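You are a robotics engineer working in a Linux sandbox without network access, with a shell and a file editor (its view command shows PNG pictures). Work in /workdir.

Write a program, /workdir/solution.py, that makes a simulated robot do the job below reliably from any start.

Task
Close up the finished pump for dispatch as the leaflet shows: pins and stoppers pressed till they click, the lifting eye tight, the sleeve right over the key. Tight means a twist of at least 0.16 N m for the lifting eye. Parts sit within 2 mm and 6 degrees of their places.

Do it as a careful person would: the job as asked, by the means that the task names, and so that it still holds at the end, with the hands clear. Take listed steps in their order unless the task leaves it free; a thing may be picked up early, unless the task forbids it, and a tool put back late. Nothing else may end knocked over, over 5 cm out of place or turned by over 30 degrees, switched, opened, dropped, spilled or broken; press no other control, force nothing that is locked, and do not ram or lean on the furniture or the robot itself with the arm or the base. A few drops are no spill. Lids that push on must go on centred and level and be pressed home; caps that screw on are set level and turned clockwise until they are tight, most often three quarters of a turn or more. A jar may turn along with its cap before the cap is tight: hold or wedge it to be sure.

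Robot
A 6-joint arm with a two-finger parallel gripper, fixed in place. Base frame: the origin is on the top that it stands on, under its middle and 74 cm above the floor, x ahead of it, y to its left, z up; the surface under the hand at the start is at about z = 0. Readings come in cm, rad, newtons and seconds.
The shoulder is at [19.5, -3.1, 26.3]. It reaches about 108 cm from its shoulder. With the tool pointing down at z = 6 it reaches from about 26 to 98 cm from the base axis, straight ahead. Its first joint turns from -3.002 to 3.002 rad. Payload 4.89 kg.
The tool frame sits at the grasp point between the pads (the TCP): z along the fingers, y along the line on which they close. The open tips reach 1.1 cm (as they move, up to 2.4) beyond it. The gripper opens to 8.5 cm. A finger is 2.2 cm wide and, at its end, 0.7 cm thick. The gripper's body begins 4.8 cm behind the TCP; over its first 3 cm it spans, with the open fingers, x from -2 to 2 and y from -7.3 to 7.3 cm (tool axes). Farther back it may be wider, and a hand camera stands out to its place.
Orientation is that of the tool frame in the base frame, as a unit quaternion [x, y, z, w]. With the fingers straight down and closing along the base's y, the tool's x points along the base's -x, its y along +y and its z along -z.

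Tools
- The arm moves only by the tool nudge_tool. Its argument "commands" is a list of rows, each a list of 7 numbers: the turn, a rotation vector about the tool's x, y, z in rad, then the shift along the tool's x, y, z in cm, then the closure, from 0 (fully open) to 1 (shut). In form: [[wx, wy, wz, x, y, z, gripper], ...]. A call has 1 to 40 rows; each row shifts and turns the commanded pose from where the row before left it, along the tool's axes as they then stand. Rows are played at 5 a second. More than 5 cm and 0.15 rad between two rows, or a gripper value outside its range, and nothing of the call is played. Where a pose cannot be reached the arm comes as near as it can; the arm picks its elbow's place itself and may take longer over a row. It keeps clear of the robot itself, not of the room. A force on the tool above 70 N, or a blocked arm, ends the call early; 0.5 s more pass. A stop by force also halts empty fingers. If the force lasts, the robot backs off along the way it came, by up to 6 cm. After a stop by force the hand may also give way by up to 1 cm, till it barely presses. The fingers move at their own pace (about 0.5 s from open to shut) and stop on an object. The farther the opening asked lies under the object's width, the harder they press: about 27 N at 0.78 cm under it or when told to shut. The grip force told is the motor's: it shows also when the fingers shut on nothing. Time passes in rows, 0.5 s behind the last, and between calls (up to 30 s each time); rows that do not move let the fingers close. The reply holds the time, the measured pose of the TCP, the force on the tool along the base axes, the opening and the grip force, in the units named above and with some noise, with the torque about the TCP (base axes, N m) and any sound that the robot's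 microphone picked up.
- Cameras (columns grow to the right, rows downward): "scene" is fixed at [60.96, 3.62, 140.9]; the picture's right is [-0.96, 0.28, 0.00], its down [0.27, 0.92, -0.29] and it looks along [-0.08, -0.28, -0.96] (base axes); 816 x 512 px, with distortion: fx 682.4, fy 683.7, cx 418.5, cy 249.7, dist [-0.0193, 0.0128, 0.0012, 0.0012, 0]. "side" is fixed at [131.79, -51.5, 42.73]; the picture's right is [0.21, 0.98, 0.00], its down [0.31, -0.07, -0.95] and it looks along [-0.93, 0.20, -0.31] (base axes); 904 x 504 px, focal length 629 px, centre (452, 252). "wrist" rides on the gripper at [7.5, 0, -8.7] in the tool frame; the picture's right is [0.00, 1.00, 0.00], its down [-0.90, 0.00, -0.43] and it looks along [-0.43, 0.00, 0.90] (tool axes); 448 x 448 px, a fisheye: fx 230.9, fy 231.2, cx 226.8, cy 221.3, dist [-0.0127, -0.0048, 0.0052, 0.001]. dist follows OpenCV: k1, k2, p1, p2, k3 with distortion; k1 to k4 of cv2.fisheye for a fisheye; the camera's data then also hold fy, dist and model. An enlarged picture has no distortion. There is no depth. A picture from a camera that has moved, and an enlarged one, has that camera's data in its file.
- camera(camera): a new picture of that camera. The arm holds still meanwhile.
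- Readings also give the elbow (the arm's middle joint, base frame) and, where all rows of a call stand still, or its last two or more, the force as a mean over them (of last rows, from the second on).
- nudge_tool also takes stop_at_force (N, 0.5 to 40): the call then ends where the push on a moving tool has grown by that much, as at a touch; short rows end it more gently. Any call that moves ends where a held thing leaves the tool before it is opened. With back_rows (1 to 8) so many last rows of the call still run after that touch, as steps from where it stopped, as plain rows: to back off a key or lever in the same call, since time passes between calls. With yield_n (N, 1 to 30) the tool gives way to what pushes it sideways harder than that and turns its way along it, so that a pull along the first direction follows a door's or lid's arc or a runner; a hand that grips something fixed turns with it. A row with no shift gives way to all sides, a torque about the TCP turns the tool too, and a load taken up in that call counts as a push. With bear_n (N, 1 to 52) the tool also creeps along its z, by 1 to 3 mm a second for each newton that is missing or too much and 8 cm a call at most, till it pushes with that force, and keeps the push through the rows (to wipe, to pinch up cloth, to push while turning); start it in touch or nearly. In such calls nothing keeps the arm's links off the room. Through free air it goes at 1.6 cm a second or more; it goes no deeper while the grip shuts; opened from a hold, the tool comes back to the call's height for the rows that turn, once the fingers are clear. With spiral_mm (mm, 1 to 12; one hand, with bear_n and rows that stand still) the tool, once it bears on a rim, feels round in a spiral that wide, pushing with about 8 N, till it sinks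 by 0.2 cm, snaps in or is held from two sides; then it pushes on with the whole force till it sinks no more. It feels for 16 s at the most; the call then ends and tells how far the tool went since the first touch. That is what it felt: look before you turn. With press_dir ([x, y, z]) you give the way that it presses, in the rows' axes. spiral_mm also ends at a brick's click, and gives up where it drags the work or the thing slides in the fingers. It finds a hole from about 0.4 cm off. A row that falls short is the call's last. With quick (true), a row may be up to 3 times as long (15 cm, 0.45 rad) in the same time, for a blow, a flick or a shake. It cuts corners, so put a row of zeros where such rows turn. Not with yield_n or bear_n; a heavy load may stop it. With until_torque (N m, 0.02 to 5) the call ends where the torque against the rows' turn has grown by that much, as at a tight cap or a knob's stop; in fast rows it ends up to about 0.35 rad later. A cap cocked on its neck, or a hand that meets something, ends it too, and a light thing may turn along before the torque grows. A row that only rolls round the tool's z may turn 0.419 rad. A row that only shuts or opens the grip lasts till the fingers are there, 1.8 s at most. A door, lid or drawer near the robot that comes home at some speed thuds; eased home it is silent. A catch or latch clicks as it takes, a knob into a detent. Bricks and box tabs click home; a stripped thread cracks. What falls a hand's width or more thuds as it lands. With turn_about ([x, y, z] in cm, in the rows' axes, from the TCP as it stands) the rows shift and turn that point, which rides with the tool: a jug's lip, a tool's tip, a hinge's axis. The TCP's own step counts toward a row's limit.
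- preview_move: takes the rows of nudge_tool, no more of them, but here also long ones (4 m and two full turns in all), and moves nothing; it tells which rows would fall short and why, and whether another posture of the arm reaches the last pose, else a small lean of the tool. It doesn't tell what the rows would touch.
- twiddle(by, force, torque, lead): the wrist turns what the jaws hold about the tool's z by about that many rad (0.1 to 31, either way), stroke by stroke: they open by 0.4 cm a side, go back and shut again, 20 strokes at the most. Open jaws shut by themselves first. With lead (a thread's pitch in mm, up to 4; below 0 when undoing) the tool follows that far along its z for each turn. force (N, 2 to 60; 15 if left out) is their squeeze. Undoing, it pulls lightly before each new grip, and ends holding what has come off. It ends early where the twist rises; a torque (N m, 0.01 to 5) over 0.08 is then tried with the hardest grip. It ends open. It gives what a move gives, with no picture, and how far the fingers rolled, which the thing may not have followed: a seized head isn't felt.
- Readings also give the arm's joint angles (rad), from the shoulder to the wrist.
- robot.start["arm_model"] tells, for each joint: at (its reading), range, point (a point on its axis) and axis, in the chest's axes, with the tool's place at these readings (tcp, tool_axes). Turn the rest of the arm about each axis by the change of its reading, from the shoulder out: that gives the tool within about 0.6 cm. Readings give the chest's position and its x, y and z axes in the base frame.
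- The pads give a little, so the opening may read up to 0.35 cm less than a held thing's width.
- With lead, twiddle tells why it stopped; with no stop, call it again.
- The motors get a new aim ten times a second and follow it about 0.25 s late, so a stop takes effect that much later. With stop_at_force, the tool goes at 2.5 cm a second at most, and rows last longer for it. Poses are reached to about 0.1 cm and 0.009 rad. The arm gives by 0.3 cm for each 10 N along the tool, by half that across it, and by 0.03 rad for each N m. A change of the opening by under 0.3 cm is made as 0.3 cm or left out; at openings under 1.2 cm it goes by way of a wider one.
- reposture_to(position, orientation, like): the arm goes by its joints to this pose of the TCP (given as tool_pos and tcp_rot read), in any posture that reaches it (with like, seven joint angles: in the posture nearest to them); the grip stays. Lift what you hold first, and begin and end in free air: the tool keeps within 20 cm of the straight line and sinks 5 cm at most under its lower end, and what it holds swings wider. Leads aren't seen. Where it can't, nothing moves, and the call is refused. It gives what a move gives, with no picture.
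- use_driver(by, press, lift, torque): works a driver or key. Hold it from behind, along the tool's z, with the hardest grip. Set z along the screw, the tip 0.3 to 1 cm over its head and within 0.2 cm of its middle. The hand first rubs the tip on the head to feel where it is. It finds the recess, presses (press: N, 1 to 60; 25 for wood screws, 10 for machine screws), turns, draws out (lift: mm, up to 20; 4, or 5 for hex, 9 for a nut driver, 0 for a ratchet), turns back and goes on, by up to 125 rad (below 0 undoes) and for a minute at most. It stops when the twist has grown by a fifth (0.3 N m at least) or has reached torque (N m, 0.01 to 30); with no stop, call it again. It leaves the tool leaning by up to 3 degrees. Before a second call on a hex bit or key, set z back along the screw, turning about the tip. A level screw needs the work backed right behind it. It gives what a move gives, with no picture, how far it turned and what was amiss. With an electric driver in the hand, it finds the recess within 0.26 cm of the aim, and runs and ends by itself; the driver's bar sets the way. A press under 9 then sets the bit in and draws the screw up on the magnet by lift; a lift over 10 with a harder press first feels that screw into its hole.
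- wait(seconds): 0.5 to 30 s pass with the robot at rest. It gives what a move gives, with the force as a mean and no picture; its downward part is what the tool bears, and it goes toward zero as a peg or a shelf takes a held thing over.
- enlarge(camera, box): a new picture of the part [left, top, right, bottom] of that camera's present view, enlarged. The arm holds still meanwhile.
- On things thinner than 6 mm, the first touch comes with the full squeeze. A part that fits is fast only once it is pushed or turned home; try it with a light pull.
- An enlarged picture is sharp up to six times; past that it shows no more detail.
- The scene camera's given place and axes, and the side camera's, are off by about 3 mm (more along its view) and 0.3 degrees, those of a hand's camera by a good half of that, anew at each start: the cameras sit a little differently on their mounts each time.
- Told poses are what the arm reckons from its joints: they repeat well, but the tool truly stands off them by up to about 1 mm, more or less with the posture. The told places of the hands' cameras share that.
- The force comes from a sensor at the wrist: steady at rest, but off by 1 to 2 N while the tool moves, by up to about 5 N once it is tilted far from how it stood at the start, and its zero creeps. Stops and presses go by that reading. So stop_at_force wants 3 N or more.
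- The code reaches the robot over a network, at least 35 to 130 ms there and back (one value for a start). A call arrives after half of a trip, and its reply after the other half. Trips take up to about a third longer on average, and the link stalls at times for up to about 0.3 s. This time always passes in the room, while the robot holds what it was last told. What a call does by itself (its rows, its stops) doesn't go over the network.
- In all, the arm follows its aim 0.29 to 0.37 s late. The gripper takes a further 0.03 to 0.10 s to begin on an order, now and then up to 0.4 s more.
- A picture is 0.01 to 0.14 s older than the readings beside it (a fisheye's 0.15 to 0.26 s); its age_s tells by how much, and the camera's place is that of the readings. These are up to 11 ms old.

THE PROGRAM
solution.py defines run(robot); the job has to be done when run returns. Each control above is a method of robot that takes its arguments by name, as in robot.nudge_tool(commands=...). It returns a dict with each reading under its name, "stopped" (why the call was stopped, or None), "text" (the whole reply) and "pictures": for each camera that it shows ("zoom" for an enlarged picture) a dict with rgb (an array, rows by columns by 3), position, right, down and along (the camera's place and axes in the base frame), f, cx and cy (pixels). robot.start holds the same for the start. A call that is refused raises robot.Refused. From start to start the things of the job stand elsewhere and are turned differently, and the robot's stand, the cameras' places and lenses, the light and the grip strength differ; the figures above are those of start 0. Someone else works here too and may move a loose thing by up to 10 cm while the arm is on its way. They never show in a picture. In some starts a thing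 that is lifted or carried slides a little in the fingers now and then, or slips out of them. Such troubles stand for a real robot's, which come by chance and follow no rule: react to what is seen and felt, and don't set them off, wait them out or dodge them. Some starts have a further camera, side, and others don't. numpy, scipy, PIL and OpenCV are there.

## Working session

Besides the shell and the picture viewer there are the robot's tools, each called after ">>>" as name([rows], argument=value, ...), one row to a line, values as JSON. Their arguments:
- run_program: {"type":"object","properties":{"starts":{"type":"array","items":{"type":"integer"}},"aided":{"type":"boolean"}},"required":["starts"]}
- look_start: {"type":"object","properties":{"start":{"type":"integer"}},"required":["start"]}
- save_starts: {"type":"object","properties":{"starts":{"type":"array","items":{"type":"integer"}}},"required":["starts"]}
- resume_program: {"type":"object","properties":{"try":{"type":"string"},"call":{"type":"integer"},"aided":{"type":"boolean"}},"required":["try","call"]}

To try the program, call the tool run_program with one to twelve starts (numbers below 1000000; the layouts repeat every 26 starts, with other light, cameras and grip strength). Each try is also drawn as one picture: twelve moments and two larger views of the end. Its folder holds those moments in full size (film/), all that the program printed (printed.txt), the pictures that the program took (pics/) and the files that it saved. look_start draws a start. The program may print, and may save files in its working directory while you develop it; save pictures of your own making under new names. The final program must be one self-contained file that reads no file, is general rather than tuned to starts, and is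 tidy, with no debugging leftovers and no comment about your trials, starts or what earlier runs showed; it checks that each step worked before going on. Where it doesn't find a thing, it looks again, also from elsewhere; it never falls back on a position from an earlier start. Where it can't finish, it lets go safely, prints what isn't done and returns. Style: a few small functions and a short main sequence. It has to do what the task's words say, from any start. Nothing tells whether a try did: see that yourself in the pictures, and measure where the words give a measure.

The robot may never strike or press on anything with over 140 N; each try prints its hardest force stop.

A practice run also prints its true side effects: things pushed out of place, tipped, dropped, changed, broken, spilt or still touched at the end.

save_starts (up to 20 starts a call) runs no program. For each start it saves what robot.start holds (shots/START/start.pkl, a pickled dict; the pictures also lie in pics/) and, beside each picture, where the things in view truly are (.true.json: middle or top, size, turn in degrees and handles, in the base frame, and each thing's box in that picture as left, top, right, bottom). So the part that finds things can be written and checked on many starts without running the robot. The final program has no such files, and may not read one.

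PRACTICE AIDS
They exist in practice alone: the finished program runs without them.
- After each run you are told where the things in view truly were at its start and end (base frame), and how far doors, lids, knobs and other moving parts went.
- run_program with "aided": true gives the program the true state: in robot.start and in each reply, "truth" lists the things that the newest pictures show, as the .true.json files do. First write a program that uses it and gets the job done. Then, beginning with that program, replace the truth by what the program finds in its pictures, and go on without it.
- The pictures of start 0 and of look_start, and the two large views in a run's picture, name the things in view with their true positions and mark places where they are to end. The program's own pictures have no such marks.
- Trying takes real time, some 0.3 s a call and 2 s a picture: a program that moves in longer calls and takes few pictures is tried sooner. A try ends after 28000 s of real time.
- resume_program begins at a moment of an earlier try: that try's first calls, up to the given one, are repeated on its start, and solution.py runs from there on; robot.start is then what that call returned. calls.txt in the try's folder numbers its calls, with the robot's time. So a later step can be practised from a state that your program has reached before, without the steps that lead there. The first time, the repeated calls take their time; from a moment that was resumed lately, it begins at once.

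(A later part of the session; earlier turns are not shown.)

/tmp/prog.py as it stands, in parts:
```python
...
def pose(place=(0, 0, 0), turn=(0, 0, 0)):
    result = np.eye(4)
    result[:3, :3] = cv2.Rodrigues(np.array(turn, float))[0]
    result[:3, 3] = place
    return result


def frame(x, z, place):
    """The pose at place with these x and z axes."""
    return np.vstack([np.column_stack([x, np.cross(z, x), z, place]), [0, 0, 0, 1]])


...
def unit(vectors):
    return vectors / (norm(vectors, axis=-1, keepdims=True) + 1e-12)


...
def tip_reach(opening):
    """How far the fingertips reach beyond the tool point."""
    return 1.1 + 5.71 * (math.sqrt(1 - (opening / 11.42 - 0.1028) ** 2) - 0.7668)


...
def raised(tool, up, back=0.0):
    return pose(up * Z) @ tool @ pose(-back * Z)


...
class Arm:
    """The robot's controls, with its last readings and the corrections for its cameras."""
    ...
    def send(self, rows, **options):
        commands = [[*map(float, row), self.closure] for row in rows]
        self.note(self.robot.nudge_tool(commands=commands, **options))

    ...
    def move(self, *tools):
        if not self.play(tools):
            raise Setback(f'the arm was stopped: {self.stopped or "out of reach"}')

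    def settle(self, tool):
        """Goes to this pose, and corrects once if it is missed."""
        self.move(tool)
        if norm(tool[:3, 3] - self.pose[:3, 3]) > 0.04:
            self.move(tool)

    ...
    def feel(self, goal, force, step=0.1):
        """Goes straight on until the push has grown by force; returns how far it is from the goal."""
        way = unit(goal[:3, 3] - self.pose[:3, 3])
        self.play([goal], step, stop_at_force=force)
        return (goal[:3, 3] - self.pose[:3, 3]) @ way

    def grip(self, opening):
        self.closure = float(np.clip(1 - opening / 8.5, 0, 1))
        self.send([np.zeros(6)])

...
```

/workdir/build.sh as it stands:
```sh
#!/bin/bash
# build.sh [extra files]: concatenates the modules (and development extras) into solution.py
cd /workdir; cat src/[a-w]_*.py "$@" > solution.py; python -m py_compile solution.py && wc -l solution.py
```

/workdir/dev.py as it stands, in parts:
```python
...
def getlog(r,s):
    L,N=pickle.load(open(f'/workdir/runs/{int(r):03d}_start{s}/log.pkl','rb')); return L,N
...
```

View /workdir/v/a.png

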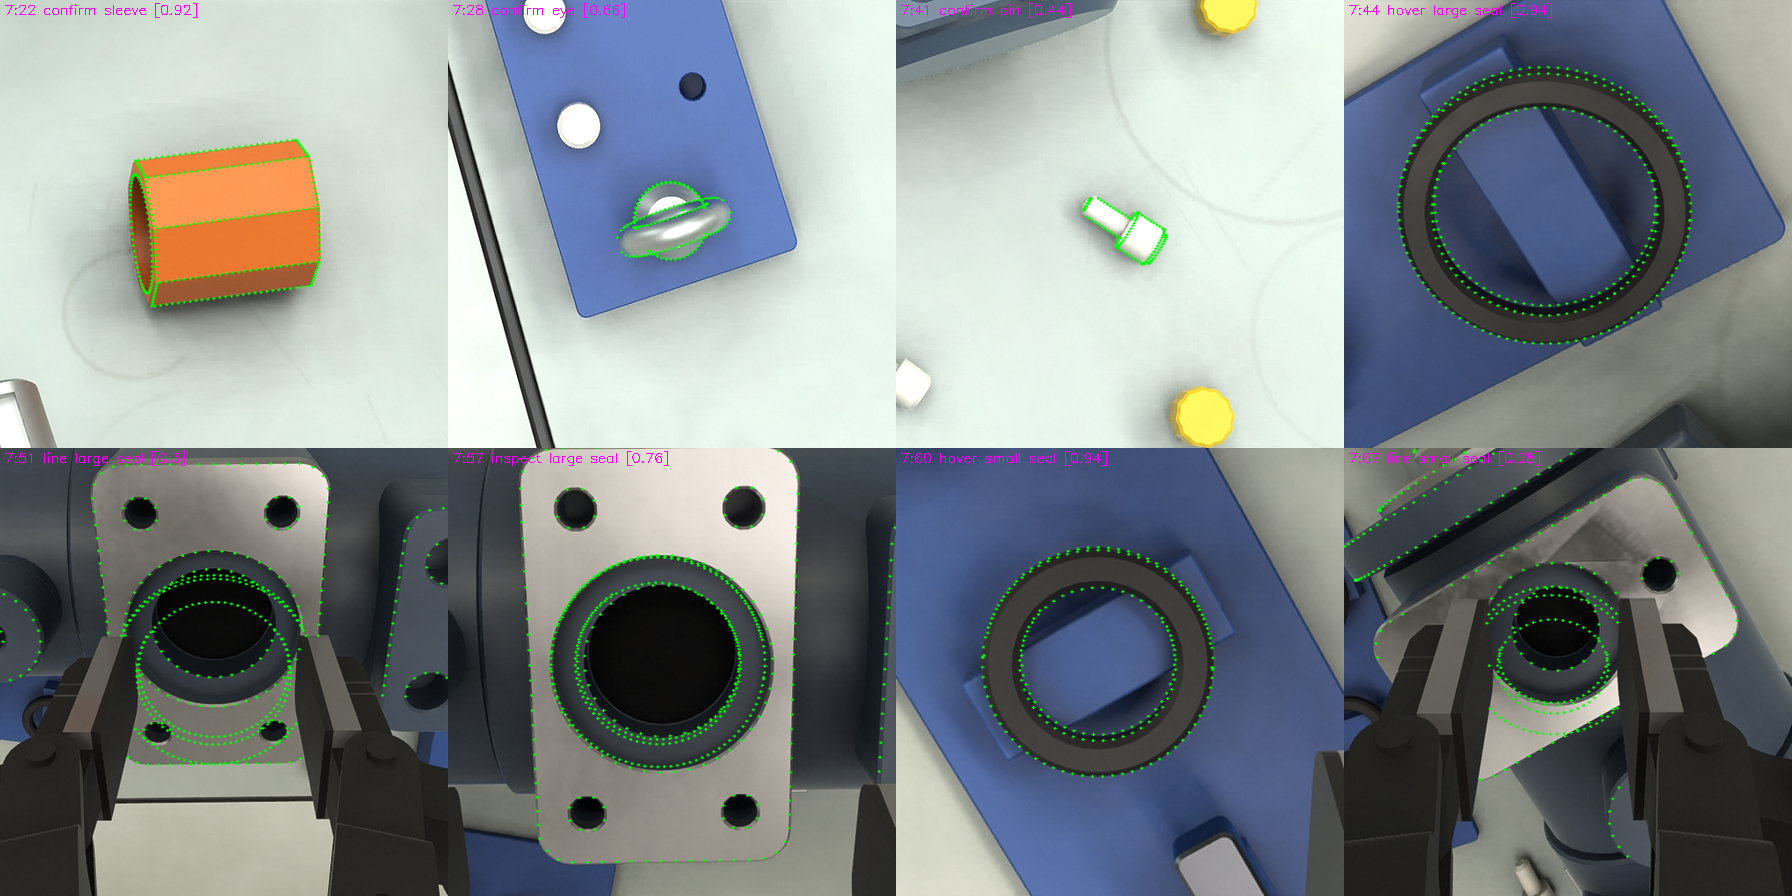

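```bash
cd /workdir; export OPENBLAS_NUM_THREADS=1; grep -n -i -B1 -A12 "seal" runs/008_start7/solution.py | sed -n 1,60p; grep -i -n "seal" runs/008_start7/printed.txt runs/007_start7/printed.txt | cut -c1-220 | head -20; cat > cl.py <<'E'
"""cl.py RUN START from to : the calls"""
from dev import *
L,N=getlog(sys.argv[1],sys.argv[2])
for i in range(int(sys.argv[3]),min(len(L),int(sys.argv[4])+1)):
    n,kw,r=L[i]
    if n=='nudge_tool':
        ex=[l[:110] for l in r['text'].split('\n') if not l.startswith(('t:','tool_pos','tcp_rot','ft_force','mean force','torque','gripper_','joint','elbow','chest','stops so'))]
        print(i,f"t{r['t']:.0f}",len(kw['commands']),{k:v for k,v in kw.items() if k!='commands'},r['tool_pos'],'F',r['ft_force'],'M',r['torque'],'w',r['gripper_width'],r['gripper_force'],ex)
    else: print(i,n)
E
python cl.py 13 7 44 54
```

```text
83-    try:
84:        for n,d,px in [('large port seal',4.7,7.15),('small port seal',3.4,-4.85)]:
85-            c=T[n][0]['centre']; h.grip(d+.5)
86-            over(pose([c[0],c[1],1.1+tip(d)],down(math.pi/2-0.19))); say(h,n)
87-            for sq in (0.4,0.8):
88-                h.grip(d-sq,3); say(h,'light')
89-            pic(n)
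90-            h.go(up(h.C,3),hold=1); say(h,'lifted'); pic(n)
91-            over(pose([PX+px,PY,13.3+tip(d)],down(math.pi))); say(h,'at port'); pic(n)
92-            h.grip(d+0.8,2); say(h,'open'); h.go(up(h.C,3),hold=1); pic(n)
93-        c=T['dust stopper'][0]['centre']; h.grip(3)
94-        over(pose([c[0],c[1],1.1+tip(2)],down(math.pi))); h.grip(0,2); say(h,'stopper')
95-        over(pose([PX+13.55,PY-2.1,13.3+1.1+tip(2)],down(math.pi/2))); pic('stopper',4)
96-        push('stopper',10,25); pic('stopper',4); h.grip(3,2)
runs/008_start7/printed.txt:1:large port seal [46.52, -15.13, 4.44] F [-0.4, 11.3, 34.8] M [1.77, -0.53, 0.12] w 5.25 0.1 []
runs/008_start7/printed.txt:7:small port seal [52.61, -16.63, 3.41] F [-0.8, -0.8, 1.5] M [0.11, 0.01, -0.01] w 3.92 0.1 []
runs/007_start7/printed.txt:2:large port seal [46.49, -16.06, 4.23] F [1.8, -18.3, 11.4] M [1.26, 0.03, -0.09] w 5.57 0.0 ['stops so far: 1, the hardest at 70 N']
runs/007_start7/printed.txt:7:small port seal [52.58, -16.54, 3.87] F [-0.3, -0.2, 0.3] M [0.02, -0.04, 0.01] w 4.44 0.1 ['stops so far: 1, the hardest at 70 N']
44 enlarge
45 t108 3 {} [46.21, -15.5, 5.37] F [0.1, -0.5, 0.3] M [0.06, 0.02, 0.01] w 5.71 0.0 []
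46 t109 2 {} [46.22, -15.4, 5.35] F [0.0, -0.5, 0.5] M [0.08, 0.0, 0.01] w 5.71 0.0 []
47 t112 11 {'stop_at_force': 5} [46.18, -15.42, 3.58] F [0.0, -0.7, 0.5] M [0.1, 0.01, 0.0] w 5.71 0.2 []
48 t113 1 {} [46.18, -15.42, 3.59] F [0.0, -0.5, 0.6] M [0.08, 0.02, 0.0] w 4.12 1.3 []
49 t114 2 {} [46.15, -15.39, 7.04] F [-0.4, -0.2, 0.1] M [0.04, -0.05, 0.0] w 4.0 0.0 []
50 t120 26 {} [62.23, -4.51, 17.3] F [0.1, -0.5, 0.0] M [0.08, 0.01, 0.0] w 4.0 0.0 []
51 enlarge
52 t121 3 {} [62.21, -4.93, 15.8] F [0.1, 0.1, 1.1] M [-0.04, 0.02, 0.0] w 4.0 0.0 []
53 t122 2 {} [62.16, -4.99, 15.72] F [0.1, 0.1, 0.9] M [-0.01, 0.01, -0.01] w 4.0 0.1 []
54 t124 2 {'stop_at_force': 4} [62.18, -5.0, 15.68] F [-0.1, -0.3, 1.1] M [0.02, -0.01, -0.01] w 4.0 0.0 ['stopped in row 2: the force on the tool changed by as much as was asked; the commanded pose now lies on the ro']
```

```bash
cd /workdir; cat > x/e2.py <<'E'


def run(robot):
    arm = Arm(robot)
    def say(t): r = robot.log[-1][2]; print(t, r['tool_pos'], r['ft_force'], r['gripper_width'], r['gripper_force'], bool(arm.stopped))
    R = arm.pose.copy(); R[:3, :3] = frame(unit(R[:3, 0] * (1, 1, 0)), -Z, 0 * Z)[:3, :3]
    def at(x, y, z): T = R.copy(); T[:3, 3] = x, y, z; return T
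    for under, sq in ((0.3, 0.8), (0.3, 0.4), (0.15, 0.6), (0.15, 0.35), (0, 0.5), (0, 0.3), (-0.08, 0.3)):
        w = 4.8 - sq; T = at(46.24, -15.4, 1.4 - under + tip_reach(w))
        arm.grip(5.7); arm.move(raised(T, 1)); arm.settle(T); arm.grip(w); arm.send([np.zeros(6)] * 2); say(f'under {under} sq {sq}')
        arm.move(raised(T, 2)); arm.move(raised(T, 5), raised(T, 2)); say('   lifted')
        arm.settle(raised(T, 0.03)); arm.grip(5.7)
    arm.move(raised(T, 20))
    for w in (0, 2.3, 4.0):
        arm.grip(w); T = at(62.15, -4.5 + 3.6 * (w == 0), 13.2 + tip_reach(w))
        if w == 2.3: T = at(62.15, -4.5 - 3.6, 13.2 + tip_reach(w))
        arm.move(raised(T, 5)); arm.settle(raised(T, 0.5)); print('touch', w, arm.opening, arm.feel(raised(T, -0.6), 4, 0.03) - 0.6); say(''); arm.move(raised(T, 5))
E
./build.sh x/e2.py x/log.py; sed -n 40,47p runs/013_start7/calls.txt | cut -c1-150
```

```text
1396 solution.py
40 92.8 s enlarge
41 96.6 s enlarge
42 98.9 s nudge_tool
43 105.9 s nudge_tool
44 106.0 s enlarge
45 107.5 s nudge_tool
46 108.6 s nudge_tool
47 111.5 s nudge_tool
```

>>> resume_program(try="013_start7", call=43)

```text
start 7: the program ran to its end; ended at 222 s after 89 calls; force stops 0; side effects: none; picture: runs/014_start7/film.png
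truly, at the start (base frame, cm): large port seal middle [46.3, -15.4, 1.7], turned -11.0 degrees; large port cover middle [30.5, -13.1, 1.5], turned 153.0 degrees; small port seal middle [52.6, -16.6, 1.7], turned -11.0 degrees; small port cover middle [55.0, 11.5, 1.5], turned -101.0 degrees; shaft key middle [57.5, -17.6, 1.9], turned -11.0 degrees; shaft sleeve middle [33.4, 6.5, 2.5], turned -98.0 degrees; push pin middle [63.6, -14.1, 0.7], turned 84.0 degrees; push pin middle [80.4, -20.8, 1.9], turned 1.0 degrees; push pin middle [84.2, -20.7, 1.9], turned 1.0 degrees; push pin middle [79.9, -9.9, 0.7], turned 128.0 degrees; push pin middle [69.0, -21.2, 0.7], turned -75.0 degrees; push pin middle [77.5, -0.7, 0.7], turned 131.0 degrees; dust stopper middle [71.4, 5.1, 1.1], turned 33.0 degrees; dust stopper middle [84.3, -0.3, 1.1], turned 3.0 degrees; lifting eye middle [88.0, -18.7, 3.6], turned 91.0 degrees; seal rest middle [51.4, -16.4, 0.7], turned -11.0 degrees
truly, at the end (base frame, cm): large port seal middle [46.0, -15.6, 1.7], turned -5.0 degrees; large port cover middle [30.5, -13.1, 1.5], turned 153.0 degrees; small port seal middle [52.7, -16.7, 1.7], turned -11.0 degrees; small port cover middle [55.0, 11.5, 1.5], turned -101.0 degrees; shaft key middle [57.6, -17.6, 1.9], turned -11.0 degrees; shaft sleeve middle [33.4, 6.5, 2.5], turned -98.0 degrees; push pin middle [63.6, -14.1, 0.7], turned 84.0 degrees; push pin middle [80.4, -20.8, 1.9], turned 1.0 degrees; push pin middle [84.2, -20.7, 1.9], turned 1.0 degrees; push pin middle [79.9, -9.9, 0.7], turned 128.0 degrees; push pin middle [69.0, -21.2, 0.7], turned -75.0 degrees; push pin middle [77.5, -0.7, 0.7], turned 131.0 degrees; dust stopper middle [71.4, 5.1, 1.1], turned 33.0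 degrees; dust stopper middle [84.3, -0.3, 1.1], turned 3.0 degrees; lifting eye middle [88.0, -18.7, 3.6], turned 91.0 degrees; finished pump middle [55.0, -4.5, 6.6], turned 0.0 degrees
under 0.3 sq 0.8 [46.28, -15.48, 3.37] [0.3, -0.4, 0.1] 4.03 0.8 False
   lifted [46.18, -15.44, 5.45] [0.2, -0.6, 0.4] 4.0 0.0 False
under 0.3 sq 0.4 [46.25, -15.43, 3.3] [-0.2, -0.2, 0.0] 4.47 1.1 False
   lifted [46.25, -15.4, 5.27] [-0.1, -0.8, 0.7] 4.44 0.2 False
under 0.15 sq 0.6 [46.22, -15.38, 3.48] [-0.3, -0.9, 1.3] 4.32 1.2 False
   lifted [46.21, -15.4, 5.48] [0.3, 0.2, 0.6] 4.23 0.1 False
under 0.15 sq 0.35 [46.23, -15.41, 3.46] [0.0, 0.0, 1.7] 4.47 0.9 False
   lifted [46.22, -15.4, 5.43] [0.0, -0.4, 0.8] 4.47 0.0 False
under 0 sq 0.5 [46.23, -15.41, 3.62] [0.1, -0.5, 0.1] 4.32 1.9 False
   lifted [46.27, -15.42, 5.62] [-0.3, -0.8, 0.5] 4.29 0.0 False
under 0 sq 0.3 [46.27, -15.32, 3.55] [-0.4, -0.7, 0.5] 4.55 0.8 False
   lifted [46.15, -15.38, 5.59] [0.3, -0.5, 0.6] 4.47 0.1 False
under -0.08 sq 0.3 [46.24, -15.4, 3.66] [0.4, -0.2, 0.5] 4.55 1.0 False
   lifted [46.2, -15.37, 5.62] [0.2, -0.6, 1.4] 4.47 0.1 False
touch 0 0.0 0.010213745561415077
 [62.16, -0.84, 15.61] [-0.4, 0.0, 1.4] 0.0 24.3 True
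touch 2.3 2.29 0.05067880593104079
 [62.19, -8.17, 15.65] [-0.1, -0.4, 1.4] 2.29 0.0 True
touch 4.0 4.0 0.037838898764030904
 [62.11, -4.54, 15.49] [-0.4, 0.0, 1.3] 4.0 0.0 True
calls 90 cpu 0
```

```bash
cd /workdir; ls; cat build.sh; wc -l src/*.py
```

```text
__pycache__
build.sh
cal12.pkl
cal6.pkl
cl.py
dev.py
dims.py
ef.py
fix.pkl
lay.pkl
lay.py
leaf12.pkl
lg.py
old
pics
q.py
runs
sh.py
shots
solution.py
sq.py
src
start0
t1.py
t2.py
t3.py
t4.py
t5.py
t6.py
t7.py
t8.py
t9.py
tools.py
v
vw.py
x
#!/bin/bash
# build.sh [extra files]: concatenates the modules (and development extras) into solution.py
cd /workdir; cat src/[a-w]_*.py "$@" > solution.py; python -m py_compile solution.py && wc -l solution.py
  167 src/a_geometry.py
   88 src/b_models.py
  197 src/c_vision.py
  176 src/d_body.py
   85 src/e_arm.py
   99 src/f_parts.py
  128 src/g_plan.py
  200 src/h_find.py
  205 src/i_skills.py
 1345 total
```

```bash
cd /workdir; cat src/a_geometry.py src/b_models.py
```

```text
"""Closes up the pump as its leaflet shows: seals, covers, pins, stoppers, eye, key and sleeve.

Things are found by fitting their outlines to pictures.  Grasps and paths are chosen against a
model of the bench and of the arm, and each part is set in by feel and then looked at.
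Lengths are in cm, angles in rad and forces in N.  A pose is a 4 x 4 matrix.
"""
import itertools
import math
from dataclasses import dataclass, field

import cv2
import numpy as np
from numpy.linalg import inv, norm
from scipy.sparse.csgraph import shortest_path
from scipy.spatial.transform import Rotation

X, Y, Z = np.eye(3)
PI = math.pi


class Setback(Exception):
    """A step did not work; the message tells how."""


# ---------------------------------------------------------------- geometry

def pose(place=(0, 0, 0), turn=(0, 0, 0)):
    result = np.eye(4)
    result[:3, :3] = cv2.Rodrigues(np.array(turn, float))[0]
    result[:3, 3] = place
    return result


def frame(x, z, place):
    """The pose at place with these x and z axes."""
    return np.vstack([np.column_stack([x, np.cross(z, x), z, place]), [0, 0, 0, 1]])


def spins(count):
    """So many poses, evenly turned about z."""
    return np.array([pose(turn=2 * PI * i / count * Z) for i in range(count)])


def apply(poses, points):
    return points @ poses[..., :3, :3].swapaxes(-1, -2) + poses[..., None, :3, 3]


def unit(vectors):
    return vectors / (norm(vectors, axis=-1, keepdims=True) + 1e-12)


def turn_between(a, b):
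    """The rotation vector from pose a to pose b, in a's axes."""
    return Rotation.from_matrix(a[:3, :3].T @ b[:3, :3]).as_rotvec()


def grid(reach, step):
    """Level offsets within a disc."""
    ticks = step * np.arange(-(reach // step), reach // step + 1)
    return np.array([(x, y, 0) for x in ticks for y in ticks if math.hypot(x, y) <= reach])


def loop(half_x, half_y, corner, z):
    """A closed line round a rectangle with rounded corners."""
    angles = np.arange(4)[:, None] * PI / 2 + np.linspace(0, PI / 2, 13)
    x = np.array([[1], [-1], [-1], [1]]) * (half_x - corner) + corner * np.cos(angles)
    y = np.array([[1], [1], [-1], [-1]]) * (half_y - corner) + corner * np.sin(angles)
    points = np.column_stack([x.ravel(), y.ravel(), np.full(x.size, z)])
    return np.vstack([points, points[:1]])


def circle(radius, z, x=0.0, y=0.0):
    return loop(radius, radius, radius, z) + (x, y, 0)


@dataclass
class Block:
    """A rectangle with rounded corners, drawn out along the z of its frame."""
    half_x: float
    half_y: float
    corner: float
    bottom: float
    top: float
    at: np.ndarray = field(default_factory=pose)
    bore: float = 0.0
    bevel: float = 0.0

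    def distance(self, points):
        local = (points - self.at[:3, 3]) @ self.at[:3, :3]
        x = abs(local[:, 0]) - self.half_x + self.corner
        y = abs(local[:, 1]) - self.half_y + self.corner
        across = np.hypot(x.clip(0), y.clip(0)) + np.maximum(x, y).clip(None, 0) - self.corner
        if self.bore:
            across = np.maximum(across, self.bore - np.hypot(local[:, 0], local[:, 1]))
        along = np.maximum(self.bottom - local[:, 2], local[:, 2] - self.top)
        return np.hypot(across.clip(0), along.clip(0)) + np.maximum(across, along).clip(None, 0)

    def lines(self):
        """The block's rims, and its upright edges as tubes: (points, tube radius) for each."""
        a, b, r, cut = self.half_x, self.half_y, self.corner, self.bevel
        rims = [loop(a, b, r, self.bottom + cut), loop(a, b, r, self.top - cut)]
        if cut:
            rims += [loop(a - cut, b - cut, max(r - cut, 0), z) for z in (self.bottom, self.top)]
        if self.bore:
            rims += [circle(self.bore, z) for z in (self.bottom + cut, self.top - cut)]
        corners = sorted({(i * (a - r), j * (b - r)) for i in (-1, 1) for j in (-1, 1)})
        tubes = [np.array([(x, y, self.bottom + cut), (x, y, self.top - cut)]) for x, y in corners]
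        return [(apply(self.at, p), 0) for p in rims] + [(apply(self.at, p), r) for p in tubes]


def rod(radius, bottom, top, **more):
    return Block(radius, radius, radius, bottom, top, **more)


class Shape:
    """Solid blocks and the lines that show in a picture; grain is the size of a telling detail."""

    def __init__(self, grain, drawn=(), plain=(), lines=(), tubes=()):
        self.grain, self.blocks = grain, [*drawn, *plain]
        corners = np.vstack([points for block in self.blocks for points, _ in block.lines()])
        self.centre = (corners.min(0) + corners.max(0)) / 2
        self.radius = norm(corners - self.centre, axis=1).max()
        self.corners = corners
        self.skin = corners[np.unique(corners // (self.radius / 3), axis=0, return_index=True)[1]]
        strokes = [line for block in drawn for line in block.lines()]
        strokes += [(np.array(line, float), 0) for line in lines] + list(tubes)
        self.marks = np.vstack([np.empty((0, 7)), *(self.marks_along(*s) for s in strokes)])

    def marks_along(self, points, radius):
        """Evenly spaced rows of place, direction and signed tube radius along a line."""
        run = np.r_[0, np.cumsum(norm(np.diff(points, axis=0), axis=1))]
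        count = max(1, round(run[-1] / min(0.35, 1.5 * self.grain)))
        stops = (np.arange(count) + 0.5) * run[-1] / count
        before, after = (np.column_stack([np.interp(stops + step, run, c) for c in points.T])
                         for step in (-0.04, 0.04))
        marks = np.hstack([(before + after) / 2, unit(after - before)])
        return np.vstack([np.c_[marks, np.full(count, r)] for r in sorted({radius, -radius})])


@dataclass(eq=False)
class Thing:
    """A shape at a pose."""
    name: str
    shape: Shape
    pose: np.ndarray

    @property
    def centre(self):
        return apply(self.pose, self.shape.centre[None])[0]

    def at(self, new_pose):
        return Thing(self.name, self.shape, new_pose)


def distances(things, points, limit):
    """How far each point is from the nearest thing, up to limit; negative inside."""
    flat = points.reshape(-1, 3)
    result = np.full(len(flat), float(limit))
    low, high = flat.min(0, initial=np.inf), flat.max(0, initial=-np.inf)
    for thing in things:
        centre, reach = thing.centre, thing.shape.radius + limit
        if norm(centre - centre.clip(low, high)) < reach:
            near = np.flatnonzero(((flat - centre) ** 2).sum(1) < reach ** 2)
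            local = (flat[near] - thing.pose[:3, 3]) @ thing.pose[:3, :3]
            for block in thing.shape.blocks:
                result[near] = np.minimum(result[near], block.distance(local))
    return result.reshape(points.shape[:-1])


# ---------------------------------------------------------------- the things of the job
# A part's frame lies in the face on which it is seated, with z pointing out of its seat.

TOP = 13.2                                            # the pump's upper faces
KEYWAY, SMALL_PORT, BOSS, LARGE_PORT, VENTS = -13.25, -4.85, 0.75, 7.15, 13.55    # along its x
LARGE_HOLES = [(x, y) for x in (-1.8, 1.8) for y in (-3.5, 3.5)]
SMALL_HOLES = [(0, -2.9), (0, 2.9)]
PIN_HOLES = ([(LARGE_PORT + x, y) for x, y in LARGE_HOLES]
             + [(SMALL_PORT + x, y) for x, y in SMALL_HOLES])
STOPPER_HOLES = [(VENTS, -2.1), (VENTS, 2.1)]
RACK_HOLES = [(x, y) for x in (-5.7, -1.9, 1.9) for y in (-2, 2)]
AXLE = pose(6.2 * Z, PI / 2 * Y)                      # z runs along the shaft
EYE_RING = pose(2.2 * Z, PI / 2 * Y)
BOARD = pose(-9.65 * Y, math.radians(62) * X)         # the leaflet's leaning face


def pump_shape():
    large, small, boss, vents = (pose(x * X) for x in (LARGE_PORT, SMALL_PORT, BOSS, VENTS))
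    discs = [(2, -10.92), (3.98, -9.85), (5.78, -9.37), (5.78, -8.35)]
    return Shape(
        0.35,
        drawn=[rod(1.5, -15.82, -10.9, at=AXLE, bevel=0.1)],
        plain=[rod(1.95, -10.9, -9.9, at=AXLE), rod(3.9, -9.9, -9.3, at=AXLE),
               rod(5.75, -9.35, -8.3, at=AXLE), rod(5.3, -8.3, 15.8, at=AXLE),
               Block(2.95, 4.74, 0.8, 7, TOP, large, bore=2.5), rod(1.52, 9, TOP, at=boss),
               Block(2.35, 4.04, 0.8, 7, TOP, small, bore=1.8),
               Block(1.35, 3.55, 0.8, 9, TOP - 0.1, vents),
               *(Block(1.5, 5.9, 0, 0, 2, pose(x * X)) for x in (-6.5, 11))],
        lines=[apply(large, loop(2.95, 4.74, 0.8, TOP)), apply(small, loop(2.35, 4.04, 0.8, TOP)),
               apply(vents, loop(1.35, 3.55, 0.8, TOP - 0.1)), loop(2.05, 0.55, 0, 7.6) + KEYWAY * X,
               circle(2.5, TOP, LARGE_PORT), circle(1.78, TOP - 0.5, LARGE_PORT),
               circle(1.8, TOP, SMALL_PORT), circle(1.08, TOP - 0.5, SMALL_PORT),
               circle(1.52, TOP, BOSS), circle(0.49, TOP, BOSS),
               *(circle(0.44, TOP, *hole) for hole in PIN_HOLES),
               *(circle(0.68, TOP - 0.1, *hole) for hole in STOPPER_HOLES),
               *(apply(AXLE, circle(*disc)) for disc in discs)])


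def leaflet_shape():
    rows = [[(-20, v, 0), (20, v, 0)] for v in (1, 14.2, 27.3)]
    columns = [[(u, 1, 0), (u, 27.3, 0)] for u in range(-20, 21, 8)]
    return Shape(0.45, plain=[Block(21, 15, 0, -1, 0, BOARD @ pose(15 * Y)),
                              Block(21, 3, 0, 0, 18, pose(7 * Y))],
                 lines=[apply(BOARD, np.array(line)) for line in rows + columns])


def cover_shape(half_x, half_y, spigot, holes):
    return Shape(0.15, [Block(half_x, half_y, 0.8, 0, 0.5, bevel=0.07), rod(1, 0.35, 2.1, bevel=0.15)],
                 [rod(spigot, -0.8, 0)], [circle(0.43, 0.43, *hole) for hole in holes])


def plug_shape(head, high, shank, long):
    """A head on a shank, each given by its radius and length, and bevelled at its free end."""
    return Shape(0.08, [rod(head, 0, high - 0.15)],
                 [rod(head - 0.13, 0, high), rod(shank, 0.15 - long, 0), rod(shank - 0.13, -long, 0)],
                 [circle(head - 0.13, high), circle(shank - 0.13, -long)],
                 [(np.outer([0.15 - long, 0], Z), shank)])


def sleeve_shape():
    corners = 2.706 * spins(16)[1::2, :3, 0]
    rims = [np.vstack([corners, corners[:1]]) + z * Z for z in (0.1, 6.2)]
    return Shape(0.15, plain=[Block(2.5, 1.035, 0, 0, 6.3, at) for at in spins(8)[:4]],
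                 lines=[*rims, *([c + 0.1 * Z, c + 6.2 * Z] for c in corners), circle(2.2, 0)])


SHAPES = {
    'pump': pump_shape(),
    'leaflet': leaflet_shape(),
    'rest': Shape(0.2, [Block(8.5, 3, 0.2, 0, 0.35), Block(0.75, 2.7, 0, 0, 1.35, pose(-5.2 * X)),
                        Block(0.7, 2, 0, 0, 1.35, pose(1.2 * X)),
                        Block(1.4, 0.45, 0, 0, 1.35, pose(6.2 * X))]),
    'rack': Shape(0.2, [Block(7.7, 3.8, 0.2, 0, 2.1)],
                  lines=[circle(0.44, 2.1, *hole) for hole in [*RACK_HOLES, (5.7, 0)]]),
    'large seal': Shape(0.1, [rod(2.4, 0.05, 0.42, bore=1.85)]),
    'small seal': Shape(0.1, [rod(1.7, 0.05, 0.42, bore=1.15)]),
    'large cover': cover_shape(2.8, 4.6, 1.7, LARGE_HOLES),
    'small cover': cover_shape(2.2, 3.9, 1.0, SMALL_HOLES),
    'pin': plug_shape(0.7, 1.2, 0.375, 1.6),
    'stopper': plug_shape(0.98, 1.4, 0.64, 0.8),
    'eye': Shape(0.1, [rod(0.5, -1.3, 0), rod(1.2, 0, 0.3)],
                 [rod(1.8, -0.3, 0.3, at=EYE_RING, bore=1.15)],
                 tubes=[(apply(EYE_RING, circle(1.46, 0)), 0.44)]),
    'key': Shape(0.1, [Block(2, 0.5, 0.05, 0, 0.9)]),
    'sleeve': sleeve_shape(),
}
```

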